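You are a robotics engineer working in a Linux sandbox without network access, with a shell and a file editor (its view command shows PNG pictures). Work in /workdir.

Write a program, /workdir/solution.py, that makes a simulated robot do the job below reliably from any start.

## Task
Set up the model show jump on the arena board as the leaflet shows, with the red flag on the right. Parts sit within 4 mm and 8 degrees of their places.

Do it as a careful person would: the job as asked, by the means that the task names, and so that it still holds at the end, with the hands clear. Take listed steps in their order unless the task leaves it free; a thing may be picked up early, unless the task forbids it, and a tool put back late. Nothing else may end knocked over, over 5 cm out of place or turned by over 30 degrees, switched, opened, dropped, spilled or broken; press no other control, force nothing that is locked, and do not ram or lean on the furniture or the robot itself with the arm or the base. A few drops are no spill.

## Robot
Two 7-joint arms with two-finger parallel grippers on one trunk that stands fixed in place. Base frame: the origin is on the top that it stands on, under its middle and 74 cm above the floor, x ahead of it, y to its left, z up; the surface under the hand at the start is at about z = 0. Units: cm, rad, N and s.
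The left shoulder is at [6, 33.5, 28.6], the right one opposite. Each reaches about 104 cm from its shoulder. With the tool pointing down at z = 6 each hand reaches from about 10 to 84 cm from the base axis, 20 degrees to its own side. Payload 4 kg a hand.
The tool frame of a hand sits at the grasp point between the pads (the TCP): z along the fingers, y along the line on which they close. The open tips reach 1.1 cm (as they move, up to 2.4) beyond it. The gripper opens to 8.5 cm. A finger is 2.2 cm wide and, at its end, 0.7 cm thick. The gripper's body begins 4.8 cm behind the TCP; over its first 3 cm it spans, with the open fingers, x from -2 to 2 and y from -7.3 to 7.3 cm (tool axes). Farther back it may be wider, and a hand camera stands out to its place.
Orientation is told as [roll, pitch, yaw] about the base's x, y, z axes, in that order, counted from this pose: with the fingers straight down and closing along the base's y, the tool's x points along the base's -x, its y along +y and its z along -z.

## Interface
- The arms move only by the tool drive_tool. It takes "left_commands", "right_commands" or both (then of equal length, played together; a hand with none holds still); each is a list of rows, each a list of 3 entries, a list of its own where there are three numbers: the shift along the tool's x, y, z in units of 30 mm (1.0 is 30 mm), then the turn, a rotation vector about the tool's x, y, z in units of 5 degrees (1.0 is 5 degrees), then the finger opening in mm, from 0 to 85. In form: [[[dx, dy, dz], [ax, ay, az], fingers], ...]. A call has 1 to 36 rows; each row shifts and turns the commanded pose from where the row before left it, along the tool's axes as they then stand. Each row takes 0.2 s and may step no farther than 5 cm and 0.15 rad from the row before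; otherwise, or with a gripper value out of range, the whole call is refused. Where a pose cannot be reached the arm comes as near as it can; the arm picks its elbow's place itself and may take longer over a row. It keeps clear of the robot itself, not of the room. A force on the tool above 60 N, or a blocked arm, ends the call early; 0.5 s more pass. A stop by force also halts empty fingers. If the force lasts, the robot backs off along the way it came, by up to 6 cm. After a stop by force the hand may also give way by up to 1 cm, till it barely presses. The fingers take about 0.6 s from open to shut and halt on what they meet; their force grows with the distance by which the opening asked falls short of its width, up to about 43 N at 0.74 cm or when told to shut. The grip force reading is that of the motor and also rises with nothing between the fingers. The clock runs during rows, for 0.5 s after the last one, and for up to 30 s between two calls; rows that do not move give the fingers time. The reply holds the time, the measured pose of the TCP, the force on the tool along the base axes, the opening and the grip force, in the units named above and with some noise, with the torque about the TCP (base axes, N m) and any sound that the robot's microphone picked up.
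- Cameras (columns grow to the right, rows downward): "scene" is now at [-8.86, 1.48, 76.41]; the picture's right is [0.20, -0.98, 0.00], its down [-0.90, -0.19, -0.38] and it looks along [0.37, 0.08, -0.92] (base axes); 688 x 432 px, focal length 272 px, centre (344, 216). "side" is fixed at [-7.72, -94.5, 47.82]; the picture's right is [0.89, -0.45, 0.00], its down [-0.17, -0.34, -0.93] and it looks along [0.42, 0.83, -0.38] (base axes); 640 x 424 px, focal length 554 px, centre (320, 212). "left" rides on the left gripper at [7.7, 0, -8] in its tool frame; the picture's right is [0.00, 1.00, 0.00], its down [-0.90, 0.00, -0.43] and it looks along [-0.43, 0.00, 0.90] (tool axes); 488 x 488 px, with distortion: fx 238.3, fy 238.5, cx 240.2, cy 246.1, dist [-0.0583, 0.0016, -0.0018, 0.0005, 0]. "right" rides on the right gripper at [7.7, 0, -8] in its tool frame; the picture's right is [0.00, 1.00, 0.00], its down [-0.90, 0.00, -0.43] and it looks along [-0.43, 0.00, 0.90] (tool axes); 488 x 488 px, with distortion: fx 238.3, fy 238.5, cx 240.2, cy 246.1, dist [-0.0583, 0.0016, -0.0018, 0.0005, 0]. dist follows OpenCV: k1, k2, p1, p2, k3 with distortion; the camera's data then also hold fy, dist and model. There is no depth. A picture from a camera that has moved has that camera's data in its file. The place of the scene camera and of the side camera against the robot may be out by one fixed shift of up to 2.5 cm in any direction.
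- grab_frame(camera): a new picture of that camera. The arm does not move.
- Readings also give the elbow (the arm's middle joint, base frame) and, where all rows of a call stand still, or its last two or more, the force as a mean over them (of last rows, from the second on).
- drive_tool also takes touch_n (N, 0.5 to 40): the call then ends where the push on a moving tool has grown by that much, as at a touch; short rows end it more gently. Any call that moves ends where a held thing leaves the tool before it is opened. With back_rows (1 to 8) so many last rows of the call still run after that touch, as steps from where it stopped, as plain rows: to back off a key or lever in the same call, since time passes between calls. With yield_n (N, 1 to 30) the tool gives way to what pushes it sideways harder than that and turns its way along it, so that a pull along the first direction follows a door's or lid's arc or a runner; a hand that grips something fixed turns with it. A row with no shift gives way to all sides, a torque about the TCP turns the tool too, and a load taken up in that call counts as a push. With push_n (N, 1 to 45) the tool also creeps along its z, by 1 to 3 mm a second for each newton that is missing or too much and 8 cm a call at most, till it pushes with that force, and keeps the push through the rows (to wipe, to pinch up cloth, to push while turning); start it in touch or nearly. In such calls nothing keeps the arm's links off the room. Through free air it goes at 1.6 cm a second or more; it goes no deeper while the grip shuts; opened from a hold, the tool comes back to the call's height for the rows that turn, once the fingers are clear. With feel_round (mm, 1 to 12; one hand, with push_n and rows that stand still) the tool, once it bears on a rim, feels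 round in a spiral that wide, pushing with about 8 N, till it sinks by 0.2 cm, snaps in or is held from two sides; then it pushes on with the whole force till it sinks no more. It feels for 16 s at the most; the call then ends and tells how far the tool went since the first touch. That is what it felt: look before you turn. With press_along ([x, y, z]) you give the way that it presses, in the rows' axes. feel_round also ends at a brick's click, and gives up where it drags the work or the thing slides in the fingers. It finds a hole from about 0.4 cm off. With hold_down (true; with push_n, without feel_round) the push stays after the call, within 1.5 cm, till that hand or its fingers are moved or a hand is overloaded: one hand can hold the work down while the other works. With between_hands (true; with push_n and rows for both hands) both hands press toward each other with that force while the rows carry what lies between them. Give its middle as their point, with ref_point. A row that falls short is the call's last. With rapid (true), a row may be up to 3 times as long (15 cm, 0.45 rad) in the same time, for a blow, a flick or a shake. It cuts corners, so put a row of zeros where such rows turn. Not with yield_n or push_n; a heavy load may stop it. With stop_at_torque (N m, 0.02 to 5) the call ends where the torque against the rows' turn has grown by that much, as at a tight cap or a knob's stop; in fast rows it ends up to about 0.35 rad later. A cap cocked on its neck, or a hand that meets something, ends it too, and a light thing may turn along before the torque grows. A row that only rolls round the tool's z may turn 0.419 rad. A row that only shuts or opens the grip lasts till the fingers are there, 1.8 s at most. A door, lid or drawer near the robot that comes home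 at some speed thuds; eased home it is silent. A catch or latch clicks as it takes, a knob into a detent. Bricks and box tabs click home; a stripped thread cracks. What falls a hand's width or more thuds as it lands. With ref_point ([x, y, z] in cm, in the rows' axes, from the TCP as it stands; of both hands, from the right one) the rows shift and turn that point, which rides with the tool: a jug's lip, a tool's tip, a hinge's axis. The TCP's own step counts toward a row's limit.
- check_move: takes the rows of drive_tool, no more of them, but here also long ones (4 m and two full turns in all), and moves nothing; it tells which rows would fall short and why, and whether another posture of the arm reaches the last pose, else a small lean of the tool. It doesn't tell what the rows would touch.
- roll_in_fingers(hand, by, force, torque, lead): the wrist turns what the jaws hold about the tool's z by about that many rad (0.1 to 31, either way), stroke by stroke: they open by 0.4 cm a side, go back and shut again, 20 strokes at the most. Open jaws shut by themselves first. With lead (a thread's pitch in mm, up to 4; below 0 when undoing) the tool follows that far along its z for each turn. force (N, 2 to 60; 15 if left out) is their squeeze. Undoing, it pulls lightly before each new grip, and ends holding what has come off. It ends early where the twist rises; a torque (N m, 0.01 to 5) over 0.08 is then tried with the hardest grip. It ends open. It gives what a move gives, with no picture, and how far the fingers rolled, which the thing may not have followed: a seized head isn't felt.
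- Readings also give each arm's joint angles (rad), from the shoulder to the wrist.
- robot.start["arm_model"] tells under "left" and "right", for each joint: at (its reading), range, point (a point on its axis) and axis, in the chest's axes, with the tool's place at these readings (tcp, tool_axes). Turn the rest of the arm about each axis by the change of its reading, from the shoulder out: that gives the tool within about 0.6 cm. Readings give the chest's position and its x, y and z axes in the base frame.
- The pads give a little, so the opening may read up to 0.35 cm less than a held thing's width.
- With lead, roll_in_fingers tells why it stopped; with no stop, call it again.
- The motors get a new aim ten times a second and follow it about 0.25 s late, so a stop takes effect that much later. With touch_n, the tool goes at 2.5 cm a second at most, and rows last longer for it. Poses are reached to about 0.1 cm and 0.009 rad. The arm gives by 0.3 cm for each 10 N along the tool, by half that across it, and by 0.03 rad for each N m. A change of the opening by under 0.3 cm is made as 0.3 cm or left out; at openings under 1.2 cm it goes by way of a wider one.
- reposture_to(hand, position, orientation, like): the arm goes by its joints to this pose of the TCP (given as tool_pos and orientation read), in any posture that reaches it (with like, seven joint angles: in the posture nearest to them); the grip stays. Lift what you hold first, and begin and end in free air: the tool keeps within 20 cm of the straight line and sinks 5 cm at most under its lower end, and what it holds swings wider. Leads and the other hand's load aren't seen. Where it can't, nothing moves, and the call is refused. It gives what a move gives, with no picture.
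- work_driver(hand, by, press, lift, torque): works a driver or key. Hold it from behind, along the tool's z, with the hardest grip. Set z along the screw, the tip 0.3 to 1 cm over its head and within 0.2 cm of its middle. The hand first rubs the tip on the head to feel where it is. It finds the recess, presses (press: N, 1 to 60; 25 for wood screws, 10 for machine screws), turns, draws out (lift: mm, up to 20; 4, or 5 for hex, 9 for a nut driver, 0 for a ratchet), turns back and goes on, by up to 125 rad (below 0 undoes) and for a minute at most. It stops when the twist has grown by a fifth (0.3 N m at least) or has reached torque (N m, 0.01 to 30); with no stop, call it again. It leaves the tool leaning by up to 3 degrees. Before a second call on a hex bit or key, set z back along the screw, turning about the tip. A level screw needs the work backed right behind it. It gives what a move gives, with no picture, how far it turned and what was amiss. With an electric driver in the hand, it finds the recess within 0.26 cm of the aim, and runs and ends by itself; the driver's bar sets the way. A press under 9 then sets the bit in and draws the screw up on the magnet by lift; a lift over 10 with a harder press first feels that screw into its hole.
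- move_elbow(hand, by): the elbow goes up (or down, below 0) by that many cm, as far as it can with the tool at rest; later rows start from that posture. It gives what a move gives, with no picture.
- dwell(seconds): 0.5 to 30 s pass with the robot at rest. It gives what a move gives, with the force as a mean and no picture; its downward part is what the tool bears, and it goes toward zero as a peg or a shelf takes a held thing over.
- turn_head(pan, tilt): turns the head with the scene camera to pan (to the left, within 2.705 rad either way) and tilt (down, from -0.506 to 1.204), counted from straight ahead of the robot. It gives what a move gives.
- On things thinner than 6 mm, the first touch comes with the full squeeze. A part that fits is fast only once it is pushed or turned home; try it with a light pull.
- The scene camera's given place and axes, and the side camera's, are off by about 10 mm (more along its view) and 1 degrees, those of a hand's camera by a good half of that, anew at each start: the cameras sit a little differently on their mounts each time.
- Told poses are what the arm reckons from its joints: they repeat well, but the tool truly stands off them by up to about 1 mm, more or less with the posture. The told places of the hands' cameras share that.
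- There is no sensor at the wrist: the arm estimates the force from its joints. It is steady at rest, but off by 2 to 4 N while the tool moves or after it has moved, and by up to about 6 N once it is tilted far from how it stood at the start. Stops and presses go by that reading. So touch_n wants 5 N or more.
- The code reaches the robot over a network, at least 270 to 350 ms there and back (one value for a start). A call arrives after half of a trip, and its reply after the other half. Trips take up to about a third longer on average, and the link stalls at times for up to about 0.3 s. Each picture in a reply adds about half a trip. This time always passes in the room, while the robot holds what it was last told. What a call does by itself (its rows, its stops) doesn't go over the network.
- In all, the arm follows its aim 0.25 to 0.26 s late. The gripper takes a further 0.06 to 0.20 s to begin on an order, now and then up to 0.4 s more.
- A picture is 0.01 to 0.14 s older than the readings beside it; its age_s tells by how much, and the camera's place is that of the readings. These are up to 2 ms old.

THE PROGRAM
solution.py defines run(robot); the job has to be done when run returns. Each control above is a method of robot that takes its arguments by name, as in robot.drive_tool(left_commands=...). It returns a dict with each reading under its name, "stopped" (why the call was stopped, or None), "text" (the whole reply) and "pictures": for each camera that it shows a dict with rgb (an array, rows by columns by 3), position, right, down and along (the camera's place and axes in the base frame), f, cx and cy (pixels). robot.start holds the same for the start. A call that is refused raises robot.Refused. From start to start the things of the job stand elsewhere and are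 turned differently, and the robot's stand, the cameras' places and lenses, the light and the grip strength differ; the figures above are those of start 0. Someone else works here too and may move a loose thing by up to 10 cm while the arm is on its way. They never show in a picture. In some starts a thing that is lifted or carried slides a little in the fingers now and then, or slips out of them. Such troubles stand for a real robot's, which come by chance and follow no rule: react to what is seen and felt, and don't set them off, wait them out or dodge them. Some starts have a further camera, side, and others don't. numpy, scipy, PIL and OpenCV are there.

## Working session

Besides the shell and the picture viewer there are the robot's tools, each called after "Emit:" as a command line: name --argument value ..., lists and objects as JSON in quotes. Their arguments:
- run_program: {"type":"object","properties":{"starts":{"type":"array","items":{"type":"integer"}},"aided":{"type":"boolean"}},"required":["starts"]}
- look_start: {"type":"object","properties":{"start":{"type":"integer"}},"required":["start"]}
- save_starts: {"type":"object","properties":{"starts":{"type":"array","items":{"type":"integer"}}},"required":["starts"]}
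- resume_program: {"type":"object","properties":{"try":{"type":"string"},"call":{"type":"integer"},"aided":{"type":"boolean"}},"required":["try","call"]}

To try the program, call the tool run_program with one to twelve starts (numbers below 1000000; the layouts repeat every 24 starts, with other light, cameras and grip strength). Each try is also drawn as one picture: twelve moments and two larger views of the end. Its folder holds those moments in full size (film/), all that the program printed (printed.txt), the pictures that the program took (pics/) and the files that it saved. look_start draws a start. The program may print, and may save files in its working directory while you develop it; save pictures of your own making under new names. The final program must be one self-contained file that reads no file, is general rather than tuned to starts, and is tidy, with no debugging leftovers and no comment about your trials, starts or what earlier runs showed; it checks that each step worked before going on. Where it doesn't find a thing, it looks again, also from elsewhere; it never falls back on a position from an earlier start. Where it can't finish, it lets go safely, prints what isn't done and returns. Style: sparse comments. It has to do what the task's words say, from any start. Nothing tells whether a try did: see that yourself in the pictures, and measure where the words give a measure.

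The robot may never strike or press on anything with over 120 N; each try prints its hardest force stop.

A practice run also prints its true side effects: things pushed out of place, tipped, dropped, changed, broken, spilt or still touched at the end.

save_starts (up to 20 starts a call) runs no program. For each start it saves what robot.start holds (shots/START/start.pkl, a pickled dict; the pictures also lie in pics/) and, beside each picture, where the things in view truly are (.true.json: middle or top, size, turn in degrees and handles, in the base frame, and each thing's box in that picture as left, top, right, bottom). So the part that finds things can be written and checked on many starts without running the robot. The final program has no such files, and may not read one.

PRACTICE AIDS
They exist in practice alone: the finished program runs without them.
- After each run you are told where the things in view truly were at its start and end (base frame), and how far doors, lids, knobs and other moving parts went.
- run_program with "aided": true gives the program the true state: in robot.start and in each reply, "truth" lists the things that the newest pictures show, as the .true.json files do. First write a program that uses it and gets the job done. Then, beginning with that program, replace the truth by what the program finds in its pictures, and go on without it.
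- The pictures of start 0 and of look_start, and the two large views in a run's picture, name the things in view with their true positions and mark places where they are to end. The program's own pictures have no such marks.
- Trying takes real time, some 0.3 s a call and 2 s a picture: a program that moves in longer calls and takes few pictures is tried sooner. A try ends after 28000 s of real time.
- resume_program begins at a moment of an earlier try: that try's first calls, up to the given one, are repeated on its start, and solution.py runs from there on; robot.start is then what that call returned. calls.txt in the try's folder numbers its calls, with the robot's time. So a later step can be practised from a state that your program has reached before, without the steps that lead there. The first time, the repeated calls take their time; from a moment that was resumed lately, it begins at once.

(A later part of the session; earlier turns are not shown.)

```bash
cd /workdir && cat src/90_job*
```

```text
# ---------------------------------------------------------------- the job

def vantage(target, azimuth, lean, height):
    """The tool pose whose camera looks at a point from a height."""
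    R = spin(Z * azimuth) @ spin(-Y * lean) @ DOWN
    along = R @ CAMERA_ALONG
    return pose(target + along * (height - target[2]) / along[2] - R @ CAMERA_AT, R)


def spot(T, cost=0.0, onward=None):
    """A place on the bare bench, as a goal; onward() tells the cost of going on from there."""
    return SimpleNamespace(kind=None, T=T, hover=4.0, cost=cost, onward=onward)


def persist(step, *arguments):
    for _ in range(2):
        try:
            return step(*arguments)
        except Trouble as trouble:
            print(f'Trying again: {trouble}.')
    return step(*arguments)


class Job:
    def __init__(self, robot):
        self.robot, self.world = robot, World()
        self.arms = [Arm(robot, name) for name in HANDS]
        self.scene_mount, self.margin = np.eye(4), 5.0
        self.busy, self.view, self.overview = None, None, None
        self.failed, self.unsure, self.visited = [], [], []

    # ---- getting about and looking

    def other(self, arm):
        return self.arms[arm is self.arms[0]]

    def space(self, arm, but=(), high=False, parked=False):
        world, other = self.world, self.other(arm)
        body = other.rest.body if parked else other.body()
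        unknown = [k for k in STANDARD.values() if k in world.lacking() and not (arm.load and arm.load.kind is k)]
        floor = OVER_ALL_PARTS if high or unknown else OVER_LOW_PARTS
        return Space(arm.kin, world.things(but), world.fixtures(self.margin) + body.grown(1.2), floor)

    def choose_rest(self, arm):
        """A high, folded pose, as far round to the arm's own side as the house wall allows."""
        for azimuth in np.sign(arm.kin.shoulder[1]) * rad(np.arange(-40, 101, 10)):
            T = flat(*arm.kin.shoulder[:2], 50, azimuth) @ pose(26 * X, spin(Z * np.pi) @ DOWN)
            hand = hand_solid(8.5).at(T)
            if hand.gap(self.world.fixtures(self.margin), 2) >= 2 or not arm.rest:
                body = join([arm.kin.base, arm.kin.links(arm.kin.solve(T, 0)[0][0]), hand])
                arm.rest = SimpleNamespace(T=T, body=body)
            else:
                break

    def park(self, arm):
        if apart(arm.tool, arm.rest.T) > 2:
            arm.travel(arm.rest.T, self.space(arm, high=True))

    def use(self, arm):
        self.park(self.other(arm))
        self.busy = arm

    def look(self, arm=None):
        camera = arm.name if arm else 'scene'
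        view = View(self.robot.grab_frame(camera=camera)['pictures'][camera], arm.mount if arm else self.scene_mount)
        view.slop, view.tool = (0.0, arm.tool) if arm else (0.8, None)
        parts = [TRUNK] + [a.body() for a in self.arms if a is not arm]
        parts = [join(parts).grown(0.8)]
        if arm:
            parts += [(arm.kin.base + arm.kin.links(arm.q)).grown(0.5), (finger_solid(arm.width).grown(0.2) + PALM).at(arm.tool)]
            parts += [arm.load.kind.solid.at(arm.tool @ arm.hold).grown(0.25)] if arm.load else []
        view.robot = join(parts)
        self.view = view
        return view

    def vantages(self, arm, target, points):
        """Tool poses to look at a target from, each with its lean and the points that it would show."""
        fixed = join([TRUNK, self.other(arm).rest.body, arm.kin.base] + [s.grown(-0.1) for s in self.world.placed()])
        start = CHANCE.uniform(0, 0.5)
        for azimuth, lean, height in itertools.product(start + rad(np.arange(0, 360, 30)), rad([0, 20, -20, 35]), (32, 38)):
            T = vantage(target, azimuth, lean, height)
            if stretch(arm.kin, T) < 1:
                eye = place(T, CAMERA_AT)
                shows = unit(points - eye) @ T[:3, :3] @ CAMERA_ALONG > np.cos(rad(40))
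                shows[shows] = ~(fixed + (finger_solid(8.5) + PALM).at(T)).hides(eye, points[shows] + unit(eye - points[shows]))
                cost = abs(lean) + 0.03 * (height - 32) + reaching_back(arm.kin, T)
                yield SimpleNamespace(arm=arm, T=T, target=target, shows=shows, cost=cost)

    def look_from(self, options):
        """Goes to the first of the vantages that can be reached and takes a picture."""
        spaces = {arm: self.space(arm, high=True, parked=True) for arm in self.arms}
        for option in options:
            arm, space = option.arm, spaces[option.arm]
            hand = hand_solid(8.5).at(option.T)
            if lowest(hand) < OVER_ALL_PARTS + 1 or hand.gap(space.things, 3) < 3 or hand.gap(space.column, 1) < 1:
                continue
            if any(cost < 0.8 for _, cost in space.postures(option.T[None])):
                self.use(arm)
                arm.opening = 8.5
                try:
                    arm.travel(option.T, self.space(arm, high=True))
                except Trouble:
                    continue
                return self.look(arm)

    def look_at(self, target, points):
        """A picture of the first point with as many of the others as may be, by choice from a new side."""
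        options = [v for arm in self.arms for v in self.vantages(arm, target, points) if v.shows[0]]
        most = max([v.shows.sum() for v in options], default=1)

        def cost(v):
            stale = sum(apart(v.T, T) < 12 and angle(v.T, T) < 0.6 for T in self.visited)
            return v.cost + 0.3 * (v.arm is not self.busy) - 2 * v.shows.sum() / most + 0.3 * stale + CHANCE.uniform(0, 0.2)

        view = self.look_from(sorted(options, key=cost))
        self.visited += [view.tool] if view else []
        return view

    # ---- finding things

    def survey(self):
        world = self.world
        pan, tilt = self.robot.start['head pan, tilt']
        for by in (0, 0.5, -0.5, 0):
            if by or self.view:
                self.robot.turn_head(pan=pan + by, tilt=tilt)
            if world.leaflet is None or world.board is None:
                world.see_room(self.look())
                world.board = find_board(self.view, self.view.robot, 1.5) if world.board is None else world.board
            if not by and world.leaflet is not None and world.board is not None:
                break
        if world.board is None:
            raise Trouble("the board wasn't found")
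        for arm in self.arms:
            self.choose_rest(arm)
        views = [view for arm in self.arms for view in persist(self.calibrate, arm)]
        persist(self.park, self.busy)
        self.calibrate_scene(self.look())
        self.margin = 1.2
        for arm in self.arms:
            self.choose_rest(arm)
        for view in views + [self.overview]:
            world.observe(view)
        persist(self.search, lambda: not world.lacking(), world.board[:3, 3])

    def calibrate(self, arm):
        """Finds how the hand's camera truly sits, from pictures of the board from several sides."""
        world = self.world
        points = place(world.board, BOARD.shape.points[::8])
        options = [v for x in (-7, 7) for v in self.vantages(arm, place(world.board, (x, 0, BOARD_TOP)), points)]
        views, boards = [], []
        for _ in range(8):
            def cost(v):
                turns_from = [angle(v.T, view.tool) for view in views]
                if not views:
                    return 2 * v.cost - 3 * v.shows.mean() + 0.1 * angle(v.T, arm.tool)
                same_end = np.linalg.norm(v.target - views[-1].on_level(views[-1].centre, BOARD_TOP)) < 7
                return 2 * v.cost - 3 * v.shows.mean() + 2 * max(1.1 - min(turns_from), 0) + 0.1 * turns_from[-1] + same_end
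            options.sort(key=cost)
            view = self.look_from(options)
            if view is None:
                break
            options = [v for v in options if angle(v.T, view.tool) > 0.1]
            world.prepare(view)
            T = find_board(view, view.robot, 0.7, world.board)
            if T is not None:
                views.append(view)
                boards.append(T)
            if len(views) == 4:
                break
        if len(views) < 3:
            raise Trouble(f"the {arm.name} camera didn't see the board")
        arm.mount, world.board = fit_mount(views, boards)
        return views

    def calibrate_scene(self, view):
        world = self.world
        world.prepare(view)
        T = find_board(view, view.robot, 1.5, world.board)
        if T is not None:
            self.scene_mount = fit_mount([view], [T], world.board)[0]
        world.see_room(view)
        self.overview = view

    def search(self, found, near, radius=np.inf):
        """Looks over the bench, outward from a point, till found() or till all of it has been seen."""
        world = self.world
        while not found():
            points = world.unseen[world.on_bench(world.unseen) & (np.linalg.norm(world.unseen - near, axis=1) < radius)]
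            if not len(points):
                return False
            bare = colour_at(self.overview, points[:, None] + bench_grid(1, 3.6), 'wood').mean(1) > 0.97
            points = points[np.argsort(np.linalg.norm(points - near, axis=1) + 50 * bare * (radius == np.inf))]
            close = points[np.linalg.norm(points - points[0], axis=1) < 32]
            view = self.look_at((points[0] + close.mean(0)) / 2, close + 2 * Z)
            if view:
                world.observe(view)
            world.unseen = world.unseen[np.linalg.norm(world.unseen - points[0], axis=1) > (1 if view else 8)]
        return True

    def look_over_all(self):
        self.park(self.busy)
        self.overview = self.look()
        self.world.observe(self.overview)

    def examine(self, thing):
        """Pins down a part that may lie anyhow, from several sides; forgets it if the pictures don't bear it out."""
        world, kind, middle = self.world, thing.kind, thing.middle
        known = world.placed() + [t.solid for t in world.loose if t is not thing and not (t.doubt or t.rough)]
        blocks = join(known + [BOARD.solid.at(world.board)])
        points = np.vstack([place(thing.T, kind.corners), middle + (0.3 * kind.radius + 1) * Z])
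        options = [v for arm in self.arms for v in self.vantages(arm, middle, points) if v.shows.mean() > 0.4]
        views, found = [], None

        def cost(v):
            sight = unit(place(v.T, CAMERA_AT) - middle)
            alike = max((sight @ unit(view.eye - middle) for view in views), default=0)
            return (0.5 * v.cost + 0.5 * (v.arm is not self.busy) + 0.1 * angle(v.T, v.arm.tool)
                    - 2 * v.shows.mean() + 8 * max(alike - 0.8, 0))

        while len(views) < 5 and not (found and found.lead > 0.4):
            view = self.look_from(sorted(options, key=cost))
            if view is None:
                break
            world.prepare(view, known)
            views.append(view)
            if len(views) > 2:
                T, edges, lead = triangulate(views, kind, thing.T, (thing.view or view).eye, blocks)
                if sum(e > 0.5 and looks_right(v, kind, T, 0.25, e) for v, e in zip(views, edges)) > 1:
                    found = Thing(kind, T, 0.2, views[edges.argmax()], lead)
        world.remove(thing)
        if found:
            world.loose.append(found)
        else:
            world.lose(kind, middle)

    def find(self, kind):
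        """All the loose parts of a kind: a missing one is looked for where it was lost, then everywhere."""
        world = self.world

        def found():
            return kind not in world.lacking()

        near = world.lost.get(kind, world.board[:3, 3])
        for again in range(6):
            if again in (3, 5):
                self.look_over_all()
            self.search(found, near, 18 if again < 3 else np.inf)
            for thing in sorted(world.loose, key=lambda t: t.doubt):
                if thing.kind is kind and (thing.rough or thing.doubt and kind in world.fallen):
                    self.examine(thing)
            if found():
                return [t for t in world.loose if t.kind is kind and not t.doubt]
            world.fallen.add(kind)
            world.lose(kind, near, 16 if again < 2 else np.inf)
        raise Unfound(f"a {kind.name} wasn't found")

    # ---- bringing a part to its place

    def reluctance(self, arm, tool, thing=None):
        failures = sum(a is arm and apart(T, tool) < 1.5 and angle(T, tool) < 0.3 for a, T in self.failed)
        cost = 2.5 * failures if failures < 3 else np.inf
        if thing is None:
            return cost
        there = apart(backed_off(tool), arm.tool) < 2 and angle(tool, arm.tool) < 0.15
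        leaning = 0.3 < thing.T[2, 2] < 0.9
        return cost + 0.4 * (arm is not self.busy) + 0.1 * angle(tool, arm.tool) - 0.7 * there - 3 * leaning

    def plan(self, things, goals, limit=np.inf, gone=()):
        spaces = {(arm, thing): self.space(arm, [thing, *gone], parked=True) for arm in self.arms for thing in things}
        return best_plan(self.arms, things, goals, lambda *key: spaces[key], self.reluctance, limit)

    def free_spots(self, kind, R):
        """Poses on bare bench for a part turned by R, well within reach."""
        world, spots = self.world, []
        around = world.things() + world.fixtures(self.margin + 3)
        grid = bench_grid(4, 62)
        reach = np.array([np.linalg.norm(grid[:, :2] - arm.kin.shoulder[:2], axis=1) for arm in self.arms])
        for p in grid[np.argsort(np.maximum(np.abs(reach - 46).max(0), 8) + 0.1 * np.abs(reach - 46).min(0))]:
            if any(np.linalg.norm(p[:2] - T[:2, 3]) < 7 for T in spots):
                continue
            for yaw in rad(np.arange(0, 360, 45)):
                T = flat(*p, yaw) @ kind.resting(R, 0.0)
                solid = kind.solid.at(T)
                ground = solid.grown(2).corners().reshape(-1, 3) * [1, 1, 0]
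                if solid.gap(around, 5) >= 4.5 and colour_at(self.overview, ground, 'wood').mean() > 0.8:
                    spots.append(T)
            if len(spots) >= 20:
                break
        return spots

    def hemmed_in(self, kind, T):
        """Whether the jump, built as far as it will be at a part's turn, would keep both hands from it."""
        world = self.world
        before = world.slots[:max(i for i, s in enumerate(world.slots) if s.kind is kind)]
        jump = join([BOARD.solid] + [s.kind.solid.at(s.at).grown(0.5) for s in before]).at(world.board)
        spaces = [Space(arm.kin, jump, world.fixtures(self.margin), 0) for arm in self.arms]
        return jump.gap(kind.solid.at(T), 15) < 15 and not within_grasp(spaces, kind, T)

    def moving_aside(self, thing):
        spots = self.free_spots(thing.kind, thing.kind.nearest_rest(thing.T))
        return self.plan([thing], [spot(T) for T in spots if not self.hemmed_in(thing.kind, T)], gone=[thing.slot])

    def uncovering(self, thing):
        """A plan to lift a part off the jump again, where that is what keeps the hands from a fallen one."""
< truncated lines 308-354 >
...if self.reluctance(arm, tool):
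                continue
            self.failed.append((arm, tool))
            self.use(arm)
            arm.opening = 0.0
            arm.travel(backed_off(tool), self.space(arm), [tool, shifted(tool, shift)])
            thing.rough, thing.view = True, None
            if not arm.move(backed_off(tool, 0.6), 0.5, touch_n=9) and arm.move(shifted(tool, -0.5 * Z), 0.12, touch_n=5):
                start = arm.tool
                arm.move(shifted(arm.aim, shift - 0.1 * Z), 0.4, touch_n=14)
                thing.T = shifted(thing.T, (arm.tool - start)[:3, 3] * [1, 1, 0])
            clear = shifted(arm.aim, 0.5 * Z)
            arm.drive([clear] + line(clear, backed_off(clear), 1.5))
            return True
        return False

    def approach(self, slots):
        """Brings a hand over a part and looks, till the plan rests on a close, fresh picture."""
        world, kind = self.world, slots[0].kind
        for _ in range(10):
            things = self.find(kind)
            plan = self.choose(things, slots)
            if plan is None and any(map(self.drag_clear, things)):
                continue
            plan = plan or first(map(self.uncovering, things))
            if plan is None:
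                for thing in things:
                    world.mistrust(thing)
                raise Trouble(f'no way to take the {kind.name}')
            arm, thing, tool = plan.arm, plan.thing, plan.grasp.tool
            if thing.rough:
                self.examine(thing)
                continue
            if (thing.view is self.view and self.view.tool is arm.tool and apart(arm.tool, backed_off(tool)) < 2.5
                    and angle(arm.tool, tool) < 0.2):
                if thing.lead > 0.2:
                    return plan
                world.observe(self.look_at(thing.middle, thing.middle[None]) or self.look(arm))
                continue
            self.use(arm)
            arm.opening = max(plan.opening, 5.0)
            try:
                arm.travel(backed_off(tool), self.space(arm), [tool] + lift_poses(tool))
            except Trouble:
                self.failed.append((arm, tool))
                continue
            if thing.slot:
                return plan
            thing.error = max(thing.error, 0.3)
            world.observe(self.look(arm))
            if thing.view is not self.view and thing in world.loose:
                self.failed.append((arm, tool))
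                world.mistrust(thing)
                self.find(thing.kind)
        raise Trouble(f"the {kind.name} wasn't seen well enough to take")

    def study(self, arm, thing, hold):
        """How a gripped part sits in the fingers, or None if it isn't there."""
        view, others = self.look(arm), self.world.things([thing])
        thing.likeness = thing.kind.shape
        return hold if hidden(thing.kind, arm.tool, hold, others) > 0.45 else learn_hold(view, arm, thing, hold, others, 0.35)

    def take(self, plan):
        arm, thing, grasp = plan.arm, plan.thing, plan.grasp
        arm.opening, hold = plan.opening, None
        arm.drive(line(arm.aim, backed_off(grasp.tool), 1) + [backed_off(grasp.tool)] * 2)
        if not arm.move(grasp.tool, 0.45, touch_n=9):
            arm.set_fingers(grasp.width - 0.8)
            off = inv(arm.tool) @ grasp.tool
            if abs(arm.width - grasp.width) < 0.25:
                hold = pose(off[:3, 3] * [1, 0, 1], spin(rotvec(off[:3, :3]) * Y)) @ grasp.hold
                hold = hold if thing.slot else self.study(arm, thing, hold)
        if hold is None:
            arm.set_fingers(plan.opening)
            arm.move(backed_off(grasp.tool))
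            self.failed.append((arm, grasp.tool))
            thing.view, thing.error = None, 1.0
            raise Trouble(f'the fingers missed the {thing.kind.name}')
        self.world.remove(thing)
        arm.load, arm.hold = thing, hold
        up, back = (T @ inv(grasp.tool) @ arm.aim for T in lift_poses(grasp.tool))
        arm.drive(line(arm.aim, up, 0.5) + [up] + line(up, back, 1.5))
        if thing.slot:
            self.study(arm, thing, hold)

    def let_go(self, arm):
        arm.move(shifted(arm.aim, 0.05 * Z))
        arm.load = None
        arm.set_fingers(arm.width + 0.8)
        clear = backed_off(arm.aim, 2)
        arm.drive(line(arm.aim, clear, 0.7) + line(clear, backed_off(arm.aim), 1.7))

    def lower(self, arm, tool, entry):
        """Lowers the load toward a tool pose till it touches, slowly where it enters and lands."""
        foot = place(arm.hold, arm.load.kind.foot)
        if angle(arm.tool, tool) < min(rad(0.8), 0.04 / np.linalg.norm(foot - foot.mean(0), axis=1).max()):
            tool = shifted(arm.tool, place(tool, foot.mean(0)) - place(arm.tool, foot.mean(0)))
        aim = tool @ inv(arm.tool) @ arm.aim
        heights = [(arm.aim - aim)[2, 3]]
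        while heights[-1] > -1.0:
            heights.append(heights[-1] - (0.12 if heights[-1] < 0.5 or abs(heights[-1] - entry) < 0.6 else 0.35))
        poses = [shifted(aim, height * Z) for height in heights]
        arm.drive(line(arm.aim, poses[0], 0.5) + poses, touch_n=6)

    def bring(self, arm, tool, hover):
        arm.travel(shifted(tool, hover * Z), self.space(arm), [tool])

    def put_down(self, arm, T):
        for _ in range(2):
            tool = T @ inv(arm.hold)
            self.bring(arm, tool, 4.0)
            with suppress(Trouble):
                self.check_hold(arm, self.look(arm))
            if angle(tool, T @ inv(arm.hold)) < rad(3):
                break
        self.lower(arm, T @ inv(arm.hold), 0.0)
        kind = arm.load.kind
        self.world.loose.append(Thing(kind, shifted(T, -lowest(kind.solid.at(T)) * Z), 0.5, rough=T[2, 2] < 0.9))
        self.let_go(arm)
        self.world.observe(self.look(arm))

    def check_hold(self, arm, view):
        things = self.world.things()
        hold, fit = see_load(view, arm, things)
        covered = hidden(arm.load.kind, arm.tool, arm.hold, things)
        if fit < 0.42:
            hold = learn_hold(view, arm, arm.load, arm.hold, things, 0.7) if covered < 0.25 else None
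        if hold is not None and covered < 0.7:
            arm.hold = hold
        elif fit < 0.38 and covered < 0.25:
            raise Trouble(f"the {arm.load.kind.name} wasn't made out in the fingers")

    def sight_slot(self, plan, landed=False):
        """The tool pose that would seat the load, from one picture of both it and the board.

        Close over a post the camera may see none of the board; then the last sighting on the way down holds.
        """
        arm, goal, view = plan.arm, plan.goal, self.look(plan.arm)
        with suppress(Trouble if landed else ()):
            self.check_hold(arm, view)
        view.robot += goal.kind.solid.at(arm.tool @ arm.hold).grown(0.15)
        board = self.world.see_board(view, goal.at[:3, 3] + goal.entry * Z)
        plan.board = plan.board if board is None else board
        if plan.board is None:
            raise Trouble("the board wasn't where it had been")
        return plan.board @ goal.at @ plan.turn @ inv(arm.hold)

    def poise(self, plan, tool):
        """Brings the load just over its slot, looking till it stands right; gives the tool pose that would seat it."""
        arm, goal, kind = plan.arm, plan.goal, plan.goal.kind
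        for _ in range(4):
            over = shifted(tool, (goal.entry + 0.9) * Z)
            rise = lowest(kind.solid.at(over @ arm.hold)) - lowest(kind.solid.at(arm.tool @ arm.hold))
            up, across = shifted(arm.aim, max(rise, 0) * Z), shifted(over, max(-rise, 0) * Z)
            slid = unlike(kind, arm.hold, plan.grasp.hold, 0.3)
            if slid and setting(self.space(arm), kind, arm, tool @ arm.hold, goal.entry) == np.inf:
                arm.move(up, 0.5)
                raise Trouble(f'the {kind.name} has slid too far in the fingers')
            met = arm.drive(line(arm.aim, up, 0.5) + line(up, across, 1.0) + line(across, over, 0.7), touch_n=9)
            before, tool = tool, self.sight_slot(plan)
            if not met and not unlike(kind, before @ arm.hold, tool @ arm.hold, 0.4):
                return tool
        raise Trouble(f"the {kind.name} didn't come to rest over its place")

    def standing_off(self, arm, tool):
        """How far the load's foot is above the seat that a tool pose gives it, and how far beside it."""
        foot = place(arm.hold, arm.load.kind.foot)
        off = place(arm.tool, foot) - place(tool, foot)
        return min(off[:, 2].max(), off[:, 2].mean() + 0.15), np.linalg.norm(off[:, :2].mean(0))

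    def seat(self, plan, tool, attempt):
        """Lowers the poised load, pressing or feeling it in where it sticks; tells whether it is home, and the new aim."""
        arm, goal = plan.arm, plan.goal
        home = min(0.45, 0.55 * goal.entry)
        aside = spin(2.4 * attempt * Z) @ X * 0.04 * np.sqrt(max(attempt - 1, 0))
        self.lower(arm, shifted(tool, aside), goal.entry)
        tool = self.sight_slot(plan, landed=True)
        above, beside = self.standing_off(arm, tool)
        entered = above < goal.entry - 0.45
        if above > home and goal.kind not in POLE.values() and (entered or attempt and goal.kind not in STANDARD.values()):
            feel = {} if entered else {'feel_round': 2}
            arm.drive([arm.aim] * 4, push_n=9, press_along=(-arm.aim[2, :3]).tolist(), **feel)
            tool = self.sight_slot(plan, landed=True)
            above, beside = self.standing_off(arm, tool)
        threaded = above < goal.entry - 3 and beside < 1
        return threaded or above < home and beside < 0.35, tool

    def fit_in(self, plan):
        """Puts the load in its slot. One that lands on the rim is lifted and aimed anew."""
        arm, goal, world = plan.arm, plan.goal, self.world
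        tool = world.board @ goal.at @ plan.turn @ inv(arm.hold)
        for _ in range(3):
            self.bring(arm, tool, goal.hover)
            self.unsure = [goal] + [s for s in world.slots if s.filled]
            before, tool = tool, self.sight_slot(plan)
            if apart(before, tool) < 1.5:
                break
        tool = self.poise(plan, tool)
        for attempt in range(7):
            home, tool = self.seat(plan, tool, attempt)
            if home:
                self.let_go(arm)
                goal.filled, self.unsure = True, []
                self.inspect([goal], self.look(arm))
                return
            tool = self.poise(plan, tool)
        raise Trouble(f"{goal.name} didn't go home")

    def inspect(self, slots, view=None):
        """Checks in pictures whether slots are filled; tells whether all is as believed, and corrects what isn't."""
        world, open_, against = self.world, list(slots), dict.fromkeys(slots, 0)
        for _ in range(3 + len(slots) // 3):
            if not open_:
                break
            points = np.array([place(s.at, s.kind.middle * [1, 1, 2] + 0.7 * Z) for s in open_])
            focus = (points[0] + points.mean(0)) / 2
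            view = view or self.look_at(place(world.board, focus), place(world.board, points))
            if view:
                world.prepare(view)
            board = view and world.see_board(view, focus, anew=True)
            for s in list(open_) if board is not None else []:
                there = world.see_slot(view, board, s)
                against[s] = 0 if there == s.filled else against[s] + (there is not None)
                if there == s.filled or against[s] > 1:
                    open_.remove(s)
            open_, view = open_[1:] + open_[:1], None
        wrong = [s for s in slots if against[s]]
        for s in wrong:
            s.filled = not s.filled
            if not s.filled:
                world.fallen.add(s.kind)
                world.lose(s.kind, place(world.board, s.at[:3, 3]))
        return not wrong

    def set_aside(self, arm):
        """Puts the load on bare bench, with the tips as low as they can go."""
        kind = arm.load.kind
        space, spots = self.space(arm), self.free_spots(kind, kind.nearest_rest(arm.tool @ arm.hold))
        for lift, T in itertools.product((0, 0.4, 1.0), spots):
            T = shifted(T, lift * Z)
            if not self.reluctance(arm, T @ inv(arm.hold)) and setting(space, kind, arm, T, 4.0) < np.inf:
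                return self.put_down(arm, T)
        raise Trouble(f'there is no spot to put the {kind.name} down')

    def recover(self):
        """Empties the hands after a trouble, and checks what may have changed on the board."""
        for arm in self.arms:
            if arm.load and arm.width < arm.opening + 0.25:
                self.world.fallen.add(arm.load.kind)
                self.world.lose(arm.load.kind, arm.tool[:3, 3])
                if np.linalg.norm((arm.tool - self.world.board)[:2, 3]) < 25 + arm.load.kind.radius:
                    self.unsure = self.unsure or [s for s in self.world.slots if s.filled]
                arm.load = None
            elif arm.load:
                self.failed.append((arm, arm.bound_for))
                self.set_aside(arm)
                self.unsure = [s for s in self.unsure if s.filled]
        self.inspect(self.unsure)
        self.unsure = []

    def build(self):
        world, troubles = self.world, 0
        for _ in range(80):
            try:
                self.recover()
                slots = first([s for s in step if not s.filled] for step in world.steps)
                if slots is None:
                    if self.inspect(world.slots):
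                        return
                    continue
                plan = self.approach(slots)
                self.take(plan)
                if plan.goal.kind:
                    self.fit_in(plan)
                    troubles = 0
                else:
                    self.put_down(plan.arm, plan.goal.T @ plan.turn)
            except Unfound:
                if self.inspect(slots):
                    raise
            except Trouble as trouble:
                troubles += 1
                if troubles > 8:
                    raise
                print(f'Trying again: {trouble}.')

    def withdraw(self, arm):
        """Sets down whatever the hand still holds, and clears the bench."""
        try:
            if arm.load:
                arm.move(shifted(arm.aim, -lowest(arm.carried().at(arm.tool)) * Z), 0.3, touch_n=6)
                self.let_go(arm)
            if arm.rest:
                self.park(arm)
        except (Trouble, Halt) as trouble:
            print(f'While withdrawing: {trouble}.')


def run(robot):
    job = Job(robot)
    try:
        job.survey()
        job.build()
    except (Trouble, Halt) as trouble:
        print(f'Stopping: {trouble}.')
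    for arm in job.arms:
        job.withdraw(arm)
    undone = [s.name for s in job.world.slots if not s.filled]
    print('Not done: ' + ', '.join(undone) + '.' if undone else 'The jump is set up.')
```

```bash
cd /workdir && sed -n 300,360p src/90_job.py
```

```text
        return jump.gap(kind.solid.at(T), 15) < 15 and not within_grasp(spaces, kind, T)

    def moving_aside(self, thing):
        spots = self.free_spots(thing.kind, thing.kind.nearest_rest(thing.T))
        return self.plan([thing], [spot(T) for T in spots if not self.hemmed_in(thing.kind, T)], gone=[thing.slot])

    def uncovering(self, thing):
        """A plan to lift a part off the jump again, where that is what keeps the hands from a fallen one."""
        def within_reach(gone):
            return within_grasp([self.space(arm, [thing, *gone], parked=True) for arm in self.arms], thing.kind, thing.T)

        gone = [s for s in self.world.slots if s.filled and s.lifts < 2 and s.kind in (PLANTER, *POLE.values(), *FLAG.values())]
        for s in gone if within_reach(gone) else []:
            others = [other for other in gone if other is not s]
            if not within_reach(others):
                part = Thing(s.kind, self.world.board @ s.at, 0.3)
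                part.slot = s
                return self.moving_aside(part)
            gone = others

    def by_stages(self, things, slots, gone=()):
        """A plan straight to a slot; else to a spot on the bench on the way there, turning a fallen part up in steps."""
        def onward(T, goals, limit):
            plan = self.plan([Thing(kind, T, 0)], goals, limit, [*things, *gone])
            return max(plan.cost, 0) if plan else np.inf

        kind, goals = things[0].kind, slots
        best = self.plan(things, slots, DIRECT_LIMIT, gone)
        tipped = kind.rests[1:] if any(t.T[2, 2] < 0.9 for t in things) else []
        for rests, limit in ((UPRIGHT, DIRECT_LIMIT - 1), (tipped, np.inf), (tipped, np.inf)):
            if rests and not best:
                spots = [T for R in rests for T in self.free_spots(kind, R)]
                goals = goals + [spot(T, 1.5, cache(partial(onward, T, goals, limit))) for T in spots]
                best = self.plan(things, goals, np.inf, gone)
        return best

    def choose(self, things, slots):
        """The next move toward filling a slot, or None. Parts that are in the way, or would be out of reach later, go first."""
        for s in slots:
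            s.T = self.world.board @ s.at
        targets = join([t.solid for t in things] + [s.kind.solid.at(s.T) for s in slots])
        others = sorted((t for t in self.world.loose if t not in things and not t.doubt), key=lambda t: t.solid.gap(targets, 8))
        near = [t for t in others if t.solid.gap(targets, 8) < 8]
        best = first(self.moving_aside(t) or self.uncovering(t) for t in others if self.hemmed_in(t.kind, t.T))
        best = best or self.by_stages(things, slots)
        if not best and near and self.by_stages(things, slots, near):
            best = first(map(self.moving_aside, near))
        return best

    def drag_clear(self, thing):
        """Presses the shut tips on a part that can't be gripped where it lies and draws it away; tells whether it could."""
        spaces = [self.space(arm, [thing], parked=True) for arm in self.arms]
        for i, tool, shift in drags(spaces, thing.kind, thing.T, self.world.levels):
            arm = self.arms[i]
            if self.reluctance(arm, tool):
                continue
            self.failed.append((arm, tool))
            self.use(arm)
            arm.opening = 0.0
            arm.travel(backed_off(tool), self.space(arm), [tool, shifted(tool, shift)])
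            thing.rough, thing.view = True, None
```

```bash
cd /workdir && cat src/80_world.py
```

```text
# ---------------------------------------------------------------- what is known of the bench

class Slot:
    """A part's place on the board. It begins to go in at entry above that, and is in free air at hover."""

    def __init__(self, name, kind, at, entry, hover=None):
        self.name, self.kind, self.at, self.entry, self.hover = name, kind, at, entry, hover or entry + 3
        self.filled, self.lifts, self.T, self.cost, self.onward = False, 0, None, 0.0, None


def leaflet_steps():
    """The slots in the leaflet's order. The board's x is to the right as seen from the planters' side."""
    sides = {1: 'right', -1: 'left'}
    recess = BOARD_TOP - RECESS_FLOOR
    steps = [[Slot('the wall', WALL, flat(0, 0, RECESS_FLOOR), recess)],
             [Slot(f'the {sides[s]} planter', PLANTER, flat(s * PLANTER_X, PLANTER_Y, RECESS_FLOOR), recess) for s in sides]]
    steps += [[Slot(f'the {sides[s]} {size} standard', STANDARD[size], flat(s * SOCKET_X, y, SOCKET_FLOOR),
                    BOARD_TOP - SOCKET_FLOOR) for s in sides] for size, y in SOCKET_Y.items()]
    steps += [[Slot(f'the cup on the {sides[s]} {size} standard', CUP,
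                    flat(s * SOCKET_X, y, SOCKET_FLOOR + SHOULDER[size], np.pi * (s > 0)), POST_TOP[size] - SHOULDER[size])
               for size, y in SOCKET_Y.items() for s in sides]]
    steps += [[Slot(f'the {POLE[size].name}', POLE[size], flat(0, y, SOCKET_FLOOR + SHOULDER[size] + POLE_ON_CUP),
                    1.3, POST_TOP[size] - SHOULDER[size] + 1.5)] for size, y in SOCKET_Y.items()]
    top = SOCKET_FLOOR + POST_TOP['tall']
    return steps + [[Slot(f'the {FLAG[s].name}', FLAG[s], flat(s * SOCKET_X, SOCKET_Y['tall'], top - FLAG_DEPTH, np.pi * (s < 0)),
                          FLAG_DEPTH)] for s in sides]


class Thing:
    """A loose part, as last seen.

    A doubtful one wasn't recognised there lately, but still counts as an obstacle. A rough one may lie anyhow.
    One with a slot still sits in the jump and is to be lifted off.
    """

    def __init__(self, kind, T, error, view=None, lead=1.0, rough=False):
        self.kind, self.T, self.error, self.view, self.lead, self.rough = kind, T, error, view, lead, rough
        self.doubt, self.likeness, self.slot = False, kind.shape, None

    @property
    def solid(self):
        return self.kind.solid.at(self.T)

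    @property
    def middle(self):
        return place(self.T, self.kind.middle)

    def stand(self):
        """The piece of the rack or of the poles' cradle that it rests in."""
        ground = flat(*self.T[:2, 3], 0, heading(self.T))
        if self.kind in STANDARD.values() and self.T[2, 2] > 0.95 and abs(self.T[2, 3] - RACK_FLOOR) < 0.3:
            return [box(5.4, 5.4, (0, 1.7)).at(ground)]
        if self.kind in POLE.values() and abs(self.T[2, 3] - 0.6 - CRADLE_FLOOR) < 0.3:
            return [join([box(17, 6.6, (0, 0.5))] + [box((x, x + 1.6), 5.2, (0, 2.2)) for x in (-8.5, 6.9)]).at(ground)]
        return []


def sighting_error(view, point):
    sight = point - view.eye
    return view.slop + 1.2 * (sight @ sight) / max(-sight[2], 0.4 * np.linalg.norm(sight)) / view.f[0]


def refind(view, thing, blocks, slack, fallen):
    """A part's pose and lead if it shows within about slack of where it was."""
    kind, T = thing.kind, thing.T
    steps = np.array([0, 1, -1, 2, -2]) * max(slack, 0.5)
    moves = np.array(list(itertools.product(steps, steps, steps / max(kind.radius, 2.5))))
    tried, merits = climb(view, kind, turned(T[None], thing.middle[None], moves)[0], 3, (0.7, 0.35, 0.2, 0.1))
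    poses = [T] + list(tried[merits >= merits.max() - 0.2 * abs(merits.max())])
    T, edges, lead = best_fit(view, kind, poses, blocks, 0.5, fallen, thing)
    if edges > 0.45 and looks_right(view, kind, T, 0.25, edges):
        return T, lead
    T, edges = settle(view, kind, thing.T, blocks, 0.3)
    return (T, thing.lead) if edges > 0.52 and not (thing.doubt or unlike(kind, T, thing.T, 0.4)) else (None, 0)


class World:
    def __init__(self):
        self.board = self.house = self.leaflet = None
        self.steps = leaflet_steps()
        self.slots = [s for step in self.steps for s in step]
        self.loose, self.stands, self.fallen, self.lost = [], [], set(), {}
        self.unseen = bench_grid(5)

    def placed(self, but=()):
        return [s.kind.solid.at(self.board @ s.at) for s in self.slots if s.filled and s not in but]

    def things(self, but=()):
        stands = self.stands + [stand for t in self.loose for stand in t.stand()]
        return join([BOARD.solid.at(self.board)] + self.placed(but) + stands + [t.solid for t in self.loose if t not in but])

    def fixtures(self, margin):
        solids = [TRUNK.grown(0.7)]
        if self.house is not None:
            solids.append(box(400, (-5 - margin, 40), (0, 200)).at(self.house))
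        if self.leaflet is not None:
            solids.append(LEAFLET.solid.at(self.leaflet).grown(margin))
        return join(solids)

    def on_bench(self, p):
        near = (np.linalg.norm(p, axis=-1) < 90) & (np.linalg.norm(p, axis=-1) > 4) & (p[..., 0] > -30)
        if self.house is None or self.leaflet is None:
            return near
        along = place(inv(self.house), p) - (inv(self.house) @ self.leaflet)[0, 3] * X
        x, y, _ = np.moveaxis(place(inv(self.leaflet), p), -1, 0)
        return near & (along[..., 1] < -3) & (np.abs(along[..., 0]) < 78) & ((np.abs(x) > 21) | (y < 0))

    def levels(self, p):
        beyond = (np.abs(place(inv(self.board), p)[:2]) - BOARD.solid.h[0, :2]).max()
        return [0.0] * bool(beyond > -2) + [BOARD_TOP] * bool(beyond < 1)

    def grounded(self, kind, T, eye):
        """A pose slid along its sight line onto the bench or the board, if it nearly rests there."""
        middle = place(T, kind.middle)
        off = min((level - lowest(kind.solid.at(T)) for level in self.levels(middle)), key=abs)
        return T if kind.levels or abs(off) > 0.35 else shifted(T, (middle - eye) * off / (middle - eye)[2])

    def lacking(self):
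        return [kind for kind in KIT if sum(t.kind is kind and not t.doubt for t in self.loose) < self.wanted(kind)]

    def wanted(self, kind):
        return sum(s.kind is kind and not s.filled for s in self.slots)

    def prepare(self, view, known=None):
        """Judges a picture's colours, and which pixels the robot and the known solids leave clear."""
        view.colours = colour_maps(view, None if self.board is None else BOARD.solid.at(self.board))
        covers = [view.robot] + [solid.grown(0.3) for solid in known or []]
        if known is not None and self.leaflet is not None:
            covers.append(LEAFLET.solid.first().at(self.leaflet).grown(0.7))
        view.clear = ~silhouette(view, join(covers))

    def see_room(self, view):
        """Finds the house wall and the leaflet before it; once both are known, only refines them."""
        self.prepare(view)
        house = find_house(view, None if self.leaflet is None else self.house)
        leaflet = None if house is None else find_leaflet(view, house, view.robot, self.leaflet)
        if leaflet is not None or self.house is None:
            self.house, self.leaflet = house, leaflet

    def landmarks(self, focus):
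        """The board with what stands on it; its edges thin out away from a point."""
        parts = [(BOARD, np.eye(4))] + [(s.kind, s.at) for s in self.slots if s.filled]
        solid = join([kind.solid.at(at) for kind, at in parts])
        points, tangents, shares = [], [], []
        for kind, at in parts:
            points.append(place(at, kind.shape.points))
            tangents.append(kind.shape.tangents @ at[:3, :3].T)
            others = [k.solid.at(T).grown(0.2) for k, T in parts[1:] if T is not at]
            free = ~join(others).holds(points[-1]) if others else np.ones(len(points[-1]))
            inner = (np.abs(points[-1][:, :2]) < BOARD.solid.h[0, :2] - 0.1).all(1)
            shares.append(free * np.where(inner & (kind is BOARD), 1.5, 0.4))
        points, tangents, shares = (np.concatenate(a) for a in (points, tangents, shares))
        keep = thinned(shares * (0.3 + 1 / (1 + ((points - focus) ** 2).sum(1) / 30)))
        return SimpleNamespace(shape=Edges(solid, points[keep], tangents[keep]), middle=BOARD.middle, radius=BOARD.radius)

    def see_board(self, view, focus, anew=False):
        """The board's pose as a picture shows it, most truly near a point of it; None if it doesn't show there."""
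        marks, blocks = self.landmarks(focus), join([view.robot] + [t.solid for t in self.loose])
        shifts = 0.15 * np.array(list(itertools.product(range(-8, 9), range(-8, 9), [0])))
        moved = sweep(view, marks.shape, self.board, blocks, self.board @ pose(focus), shifts, Z, 0.05)
        fits = [settle(view, marks, T, blocks, 0.3) for T in (self.board, moved)]
        if anew and max(score for _, score in fits) < 0.5:
            T = find_board(view, blocks, 0.1, self.board)
            fits += [] if T is None else [settle(view, marks, T, blocks, 0.3)]
        T, score = max(fits, key=lambda fit: fit[1] + 0.07 * (fit is fits[0]))
        if score > (0.36 if T is fits[0][0] else 0.5) and edge_count(view, marks.shape, T, blocks) >= 15:
            self.board = flat(*T[:2, 3], 0, heading(T))
            return T

    def observe(self, view):
        """Follows the known parts in a picture and spots the lacking ones."""
        self.prepare(view, self.placed())
        points = self.unseen
        seen = (colour_at(view, points, None) & colour_at(view, points + 3 * Z, None) & (view.slop < 0.5)
                & view.inside(view.project(points), 30) & (np.linalg.norm(points - view.eye, axis=1) < 48))
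        self.unseen = points[~seen]
        for thing in sorted(self.loose, key=lambda t: np.linalg.norm(t.middle - view.eye)):
            self.track(view, thing)
        blocks = join([view.robot] + self.placed() + [t.solid for t in self.loose if not t.doubt])
        for kind, T, lead in spot_parts(view, self.lacking(), self.levels, self.on_bench, blocks, self.fallen):
            T = self.grounded(kind, T, view.eye)
            self.add(Thing(kind, T, sighting_error(view, T[:3, 3]), view, lead, kind in self.fallen))
        for old in [t for t in self.loose if t.doubt]:
            if sum(t.kind is old.kind and not t.doubt and t.error < 0.35 for t in self.loose) >= self.wanted(old.kind):
                self.remove(old)
        if any(kind in STANDARD.values() for kind in self.lacking()):  # in the rack, one can hide behind another
            for thing in [t for t in self.loose if t.kind in STANDARD.values()]:
                self.reopen(points[seen], thing.T[:3, 3], 6)

    def track(self, view, thing):
        kind, error = thing.kind, sighting_error(view, thing.middle)
        (whole,), (clear,), _ = agreement(view, kind, thing.T)
        if clear > max(0.3 * whole, 30) and error < max(1.3 * thing.error, 0.35):
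            blocks = join([view.robot] + self.placed() + [t.solid for t in self.loose if t is not thing and not t.doubt])
            T, lead = refind(view, thing, blocks, thing.error + error, kind in self.fallen)
            if T is not None:
                if error < 1.3 * thing.error or unlike(kind, T, thing.T, 2 * error + 0.3):
                    thing.T, thing.error, thing.view = self.grounded(kind, T, view.eye), error * (whole / clear) ** 0.5, view
                thing.doubt, thing.lead = False, lead
            elif clear > 0.6 * whole:
                self.mistrust(thing)
                place_ = silhouette(view, thing.solid) & view.clear
                if place_.any() and view.colours[place_, COLOURS.index('wood')].mean() > 0.85:
                    self.remove(thing)
        if not thing.doubt:
            view.clear &= ~silhouette(view, thing.solid.grown(0.25 + (thing.view is not view) * error))

    def mistrust(self, thing):
        if not thing.doubt:
            thing.doubt = True
            self.lose(thing.kind, thing.middle)
            if self.fallen:
                self.fallen.add(thing.kind)

    def reopen(self, points, near, radius):
        """Those of some points on the bench that lie near another have to be looked at again."""
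        self.unseen = np.unique(np.vstack([self.unseen, points[np.linalg.norm(points - near, axis=1) < radius]]), axis=0)

    def lose(self, kind, point, radius=16):
        self.lost[kind] = point * [1, 1, 0]
        self.reopen(bench_grid(5), self.lost[kind], radius)

    def add(self, new):
        """Takes in a newly spotted part, in place of doubtful ones that it accounts for."""
        for old in [t for t in self.loose if t.doubt and t.kind is new.kind and t.solid.gap(new.solid, 0) < 0]:
            self.remove(old)
        self.loose.append(new)

    def remove(self, thing):
        if thing.slot:
            thing.slot.filled, thing.slot.lifts = False, thing.slot.lifts + 1
        else:
            self.loose.remove(thing)
            self.stands += thing.stand() if thing.error < 0.5 else []

    def see_slot(self, view, board, place_):
        """Whether a picture shows a part in its slot; None if it doesn't show enough."""
        kind, T = place_.kind, board @ place_.at
        others = join([view.robot] + [s.kind.solid.at(board @ s.at) for s in self.slots if s.filled and s is not place_])
        blocks = others + BOARD.solid.at(board)
        if edge_count(view, kind.shape, T, blocks) < 25:
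            return None
        found, score = settle(view, kind, T, blocks, 0.3, 0.01)
        if kind is PLANTER:
            poses = [found] + [settle(view, kind, F, blocks, 0.3, 0.01)[0] for F in rivals(kind, found, True)]
            costs = misfits(view, kind, poses, ~silhouette(view, others.grown(0.1)))
            score *= costs[0] < costs.min() + 0.3
        share = colour_share(view, kind, found, blocks)
        if score < 0.45 or share < 0.14 or apart(found, T) > 0.35 or angle(found, T) > rad(7):
            return False
        return True if share > (0.6 if kind in POLE.values() else 0.27) else None


def pads_of(arm):
    return pose((tip_reach(arm.width) - 1.0) * Z)


def gripper(arm):
    return (finger_solid(arm.width) + PALM).grown(0.15).at(arm.tool)


def fit_hold(view, arm, hold, shapes, blocks):
    """The held part's pose in the tool's frame near a guess, and how well the shapes fit; it stays between the pads."""
    def held(x):
        return pads_of(arm) @ nudge(x) @ inv(pads_of(arm)) @ hold

    fit = fit_edges([(view, shape, blocks) for shape in shapes], lambda x: [inv(view.T) @ arm.tool @ held(x)] * len(shapes),
                    [0.08, 0.12, 0.08, 0.005, 0.012, 0.005], [4, 3, 2, 1.5, 1.5])
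    return held(fit.x), 0.75 * fit.score[0] + 0.25 * fit.score[-1]


def likeness(view, kind, T, blocks):
    """The edges that a picture shows on a part, in its own frame, with no direction outweighing the others."""
    solid, eye = kind.shape.solid.grown(0.07), place(inv(T), view.eye)
    J = view.contrast()
    v, u = np.nonzero(silhouette(view, solid.at(T)) & (J[..., 0] + J[..., 2] > 0.65))
    xx, xy, yy = J[v, u].T
    turn = np.arctan2(2 * xy, xx - yy) / 2
    uv, normal = np.column_stack([u, v]), np.column_stack([np.cos(turn), np.sin(turn)])
    off, strength = edges_across(view, uv, normal, 1.5)
    keep = (np.abs(off) < 0.55) & (strength > 8) & view.inside(uv, 6)
    if not keep.any():
        return kind.shape
    uv, along = (uv + off[:, None] * normal)[keep], normal[keep, ::-1] * [1, -1]
    ways = view.rays(uv) @ T[:3, :3]
    hit, points, _ = solid.cast(eye, ways)
    hit[hit] = ~blocks.grown(0.08).hides(view.eye, place(T, points[hit]))
    bins = np.rint(turn[keep][hit] / rad(45)).astype(int) % 4
    hit[hit] = thinned(60 / np.bincount(bins, minlength=4)[bins])
    return Edges(kind.shape.solid, points[hit], unit(view.rays(uv + along) @ T[:3, :3] - ways)[hit])


def learn_hold(view, arm, thing, hold, others, needed):
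    """A held part's pose near a guess, if its bare shape fits as well as needed; notes its likeness in this light."""
    blocks = gripper(arm) + others
    fits = [fit_hold(view, arm, shifted(hold, y * Y), [thing.kind.shape], blocks) for y in (0, 0.1, -0.1)]
    hold, score = max(fits, key=lambda fit: fit[1] + 0.1 * (fit is fits[0]))
    if score > needed:
        thing.likeness = likeness(view, thing.kind, arm.tool @ hold, blocks)
        return hold


def see_load(view, arm, things):
    """The held part's pose in the tool's frame, and how well its likeness fits.

    It may have sagged; any other slide or turn needs much better evidence.
    """
    shapes, blocks = [arm.load.likeness, arm.load.kind.shape], gripper(arm) + things
    best = fit_hold(view, arm, arm.hold, shapes, blocks)
    start = arm.tool @ shifted(arm.hold, (best[0] - arm.hold)[1, 3] * Y)
    sags = np.outer(np.arange(-0.8, 2.5, 0.06), unit(-arm.tool[2, :3] * [1, 0, 1]))
    slides = 0.12 * np.array(list(itertools.product(range(-10, 11), [0], range(-6, 17))))
    for shifts, turn, margin in ((sags, 0, 0.05), (slides, 0.35, 0.17)):
        T = sweep(view, shapes[0], start, blocks, arm.tool @ pads_of(arm), shifts, Y, turn)
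        moved = fit_hold(view, arm, inv(arm.tool) @ T, shapes, blocks)
        best = moved if moved[1] > best[1] + margin else best
    return best
```

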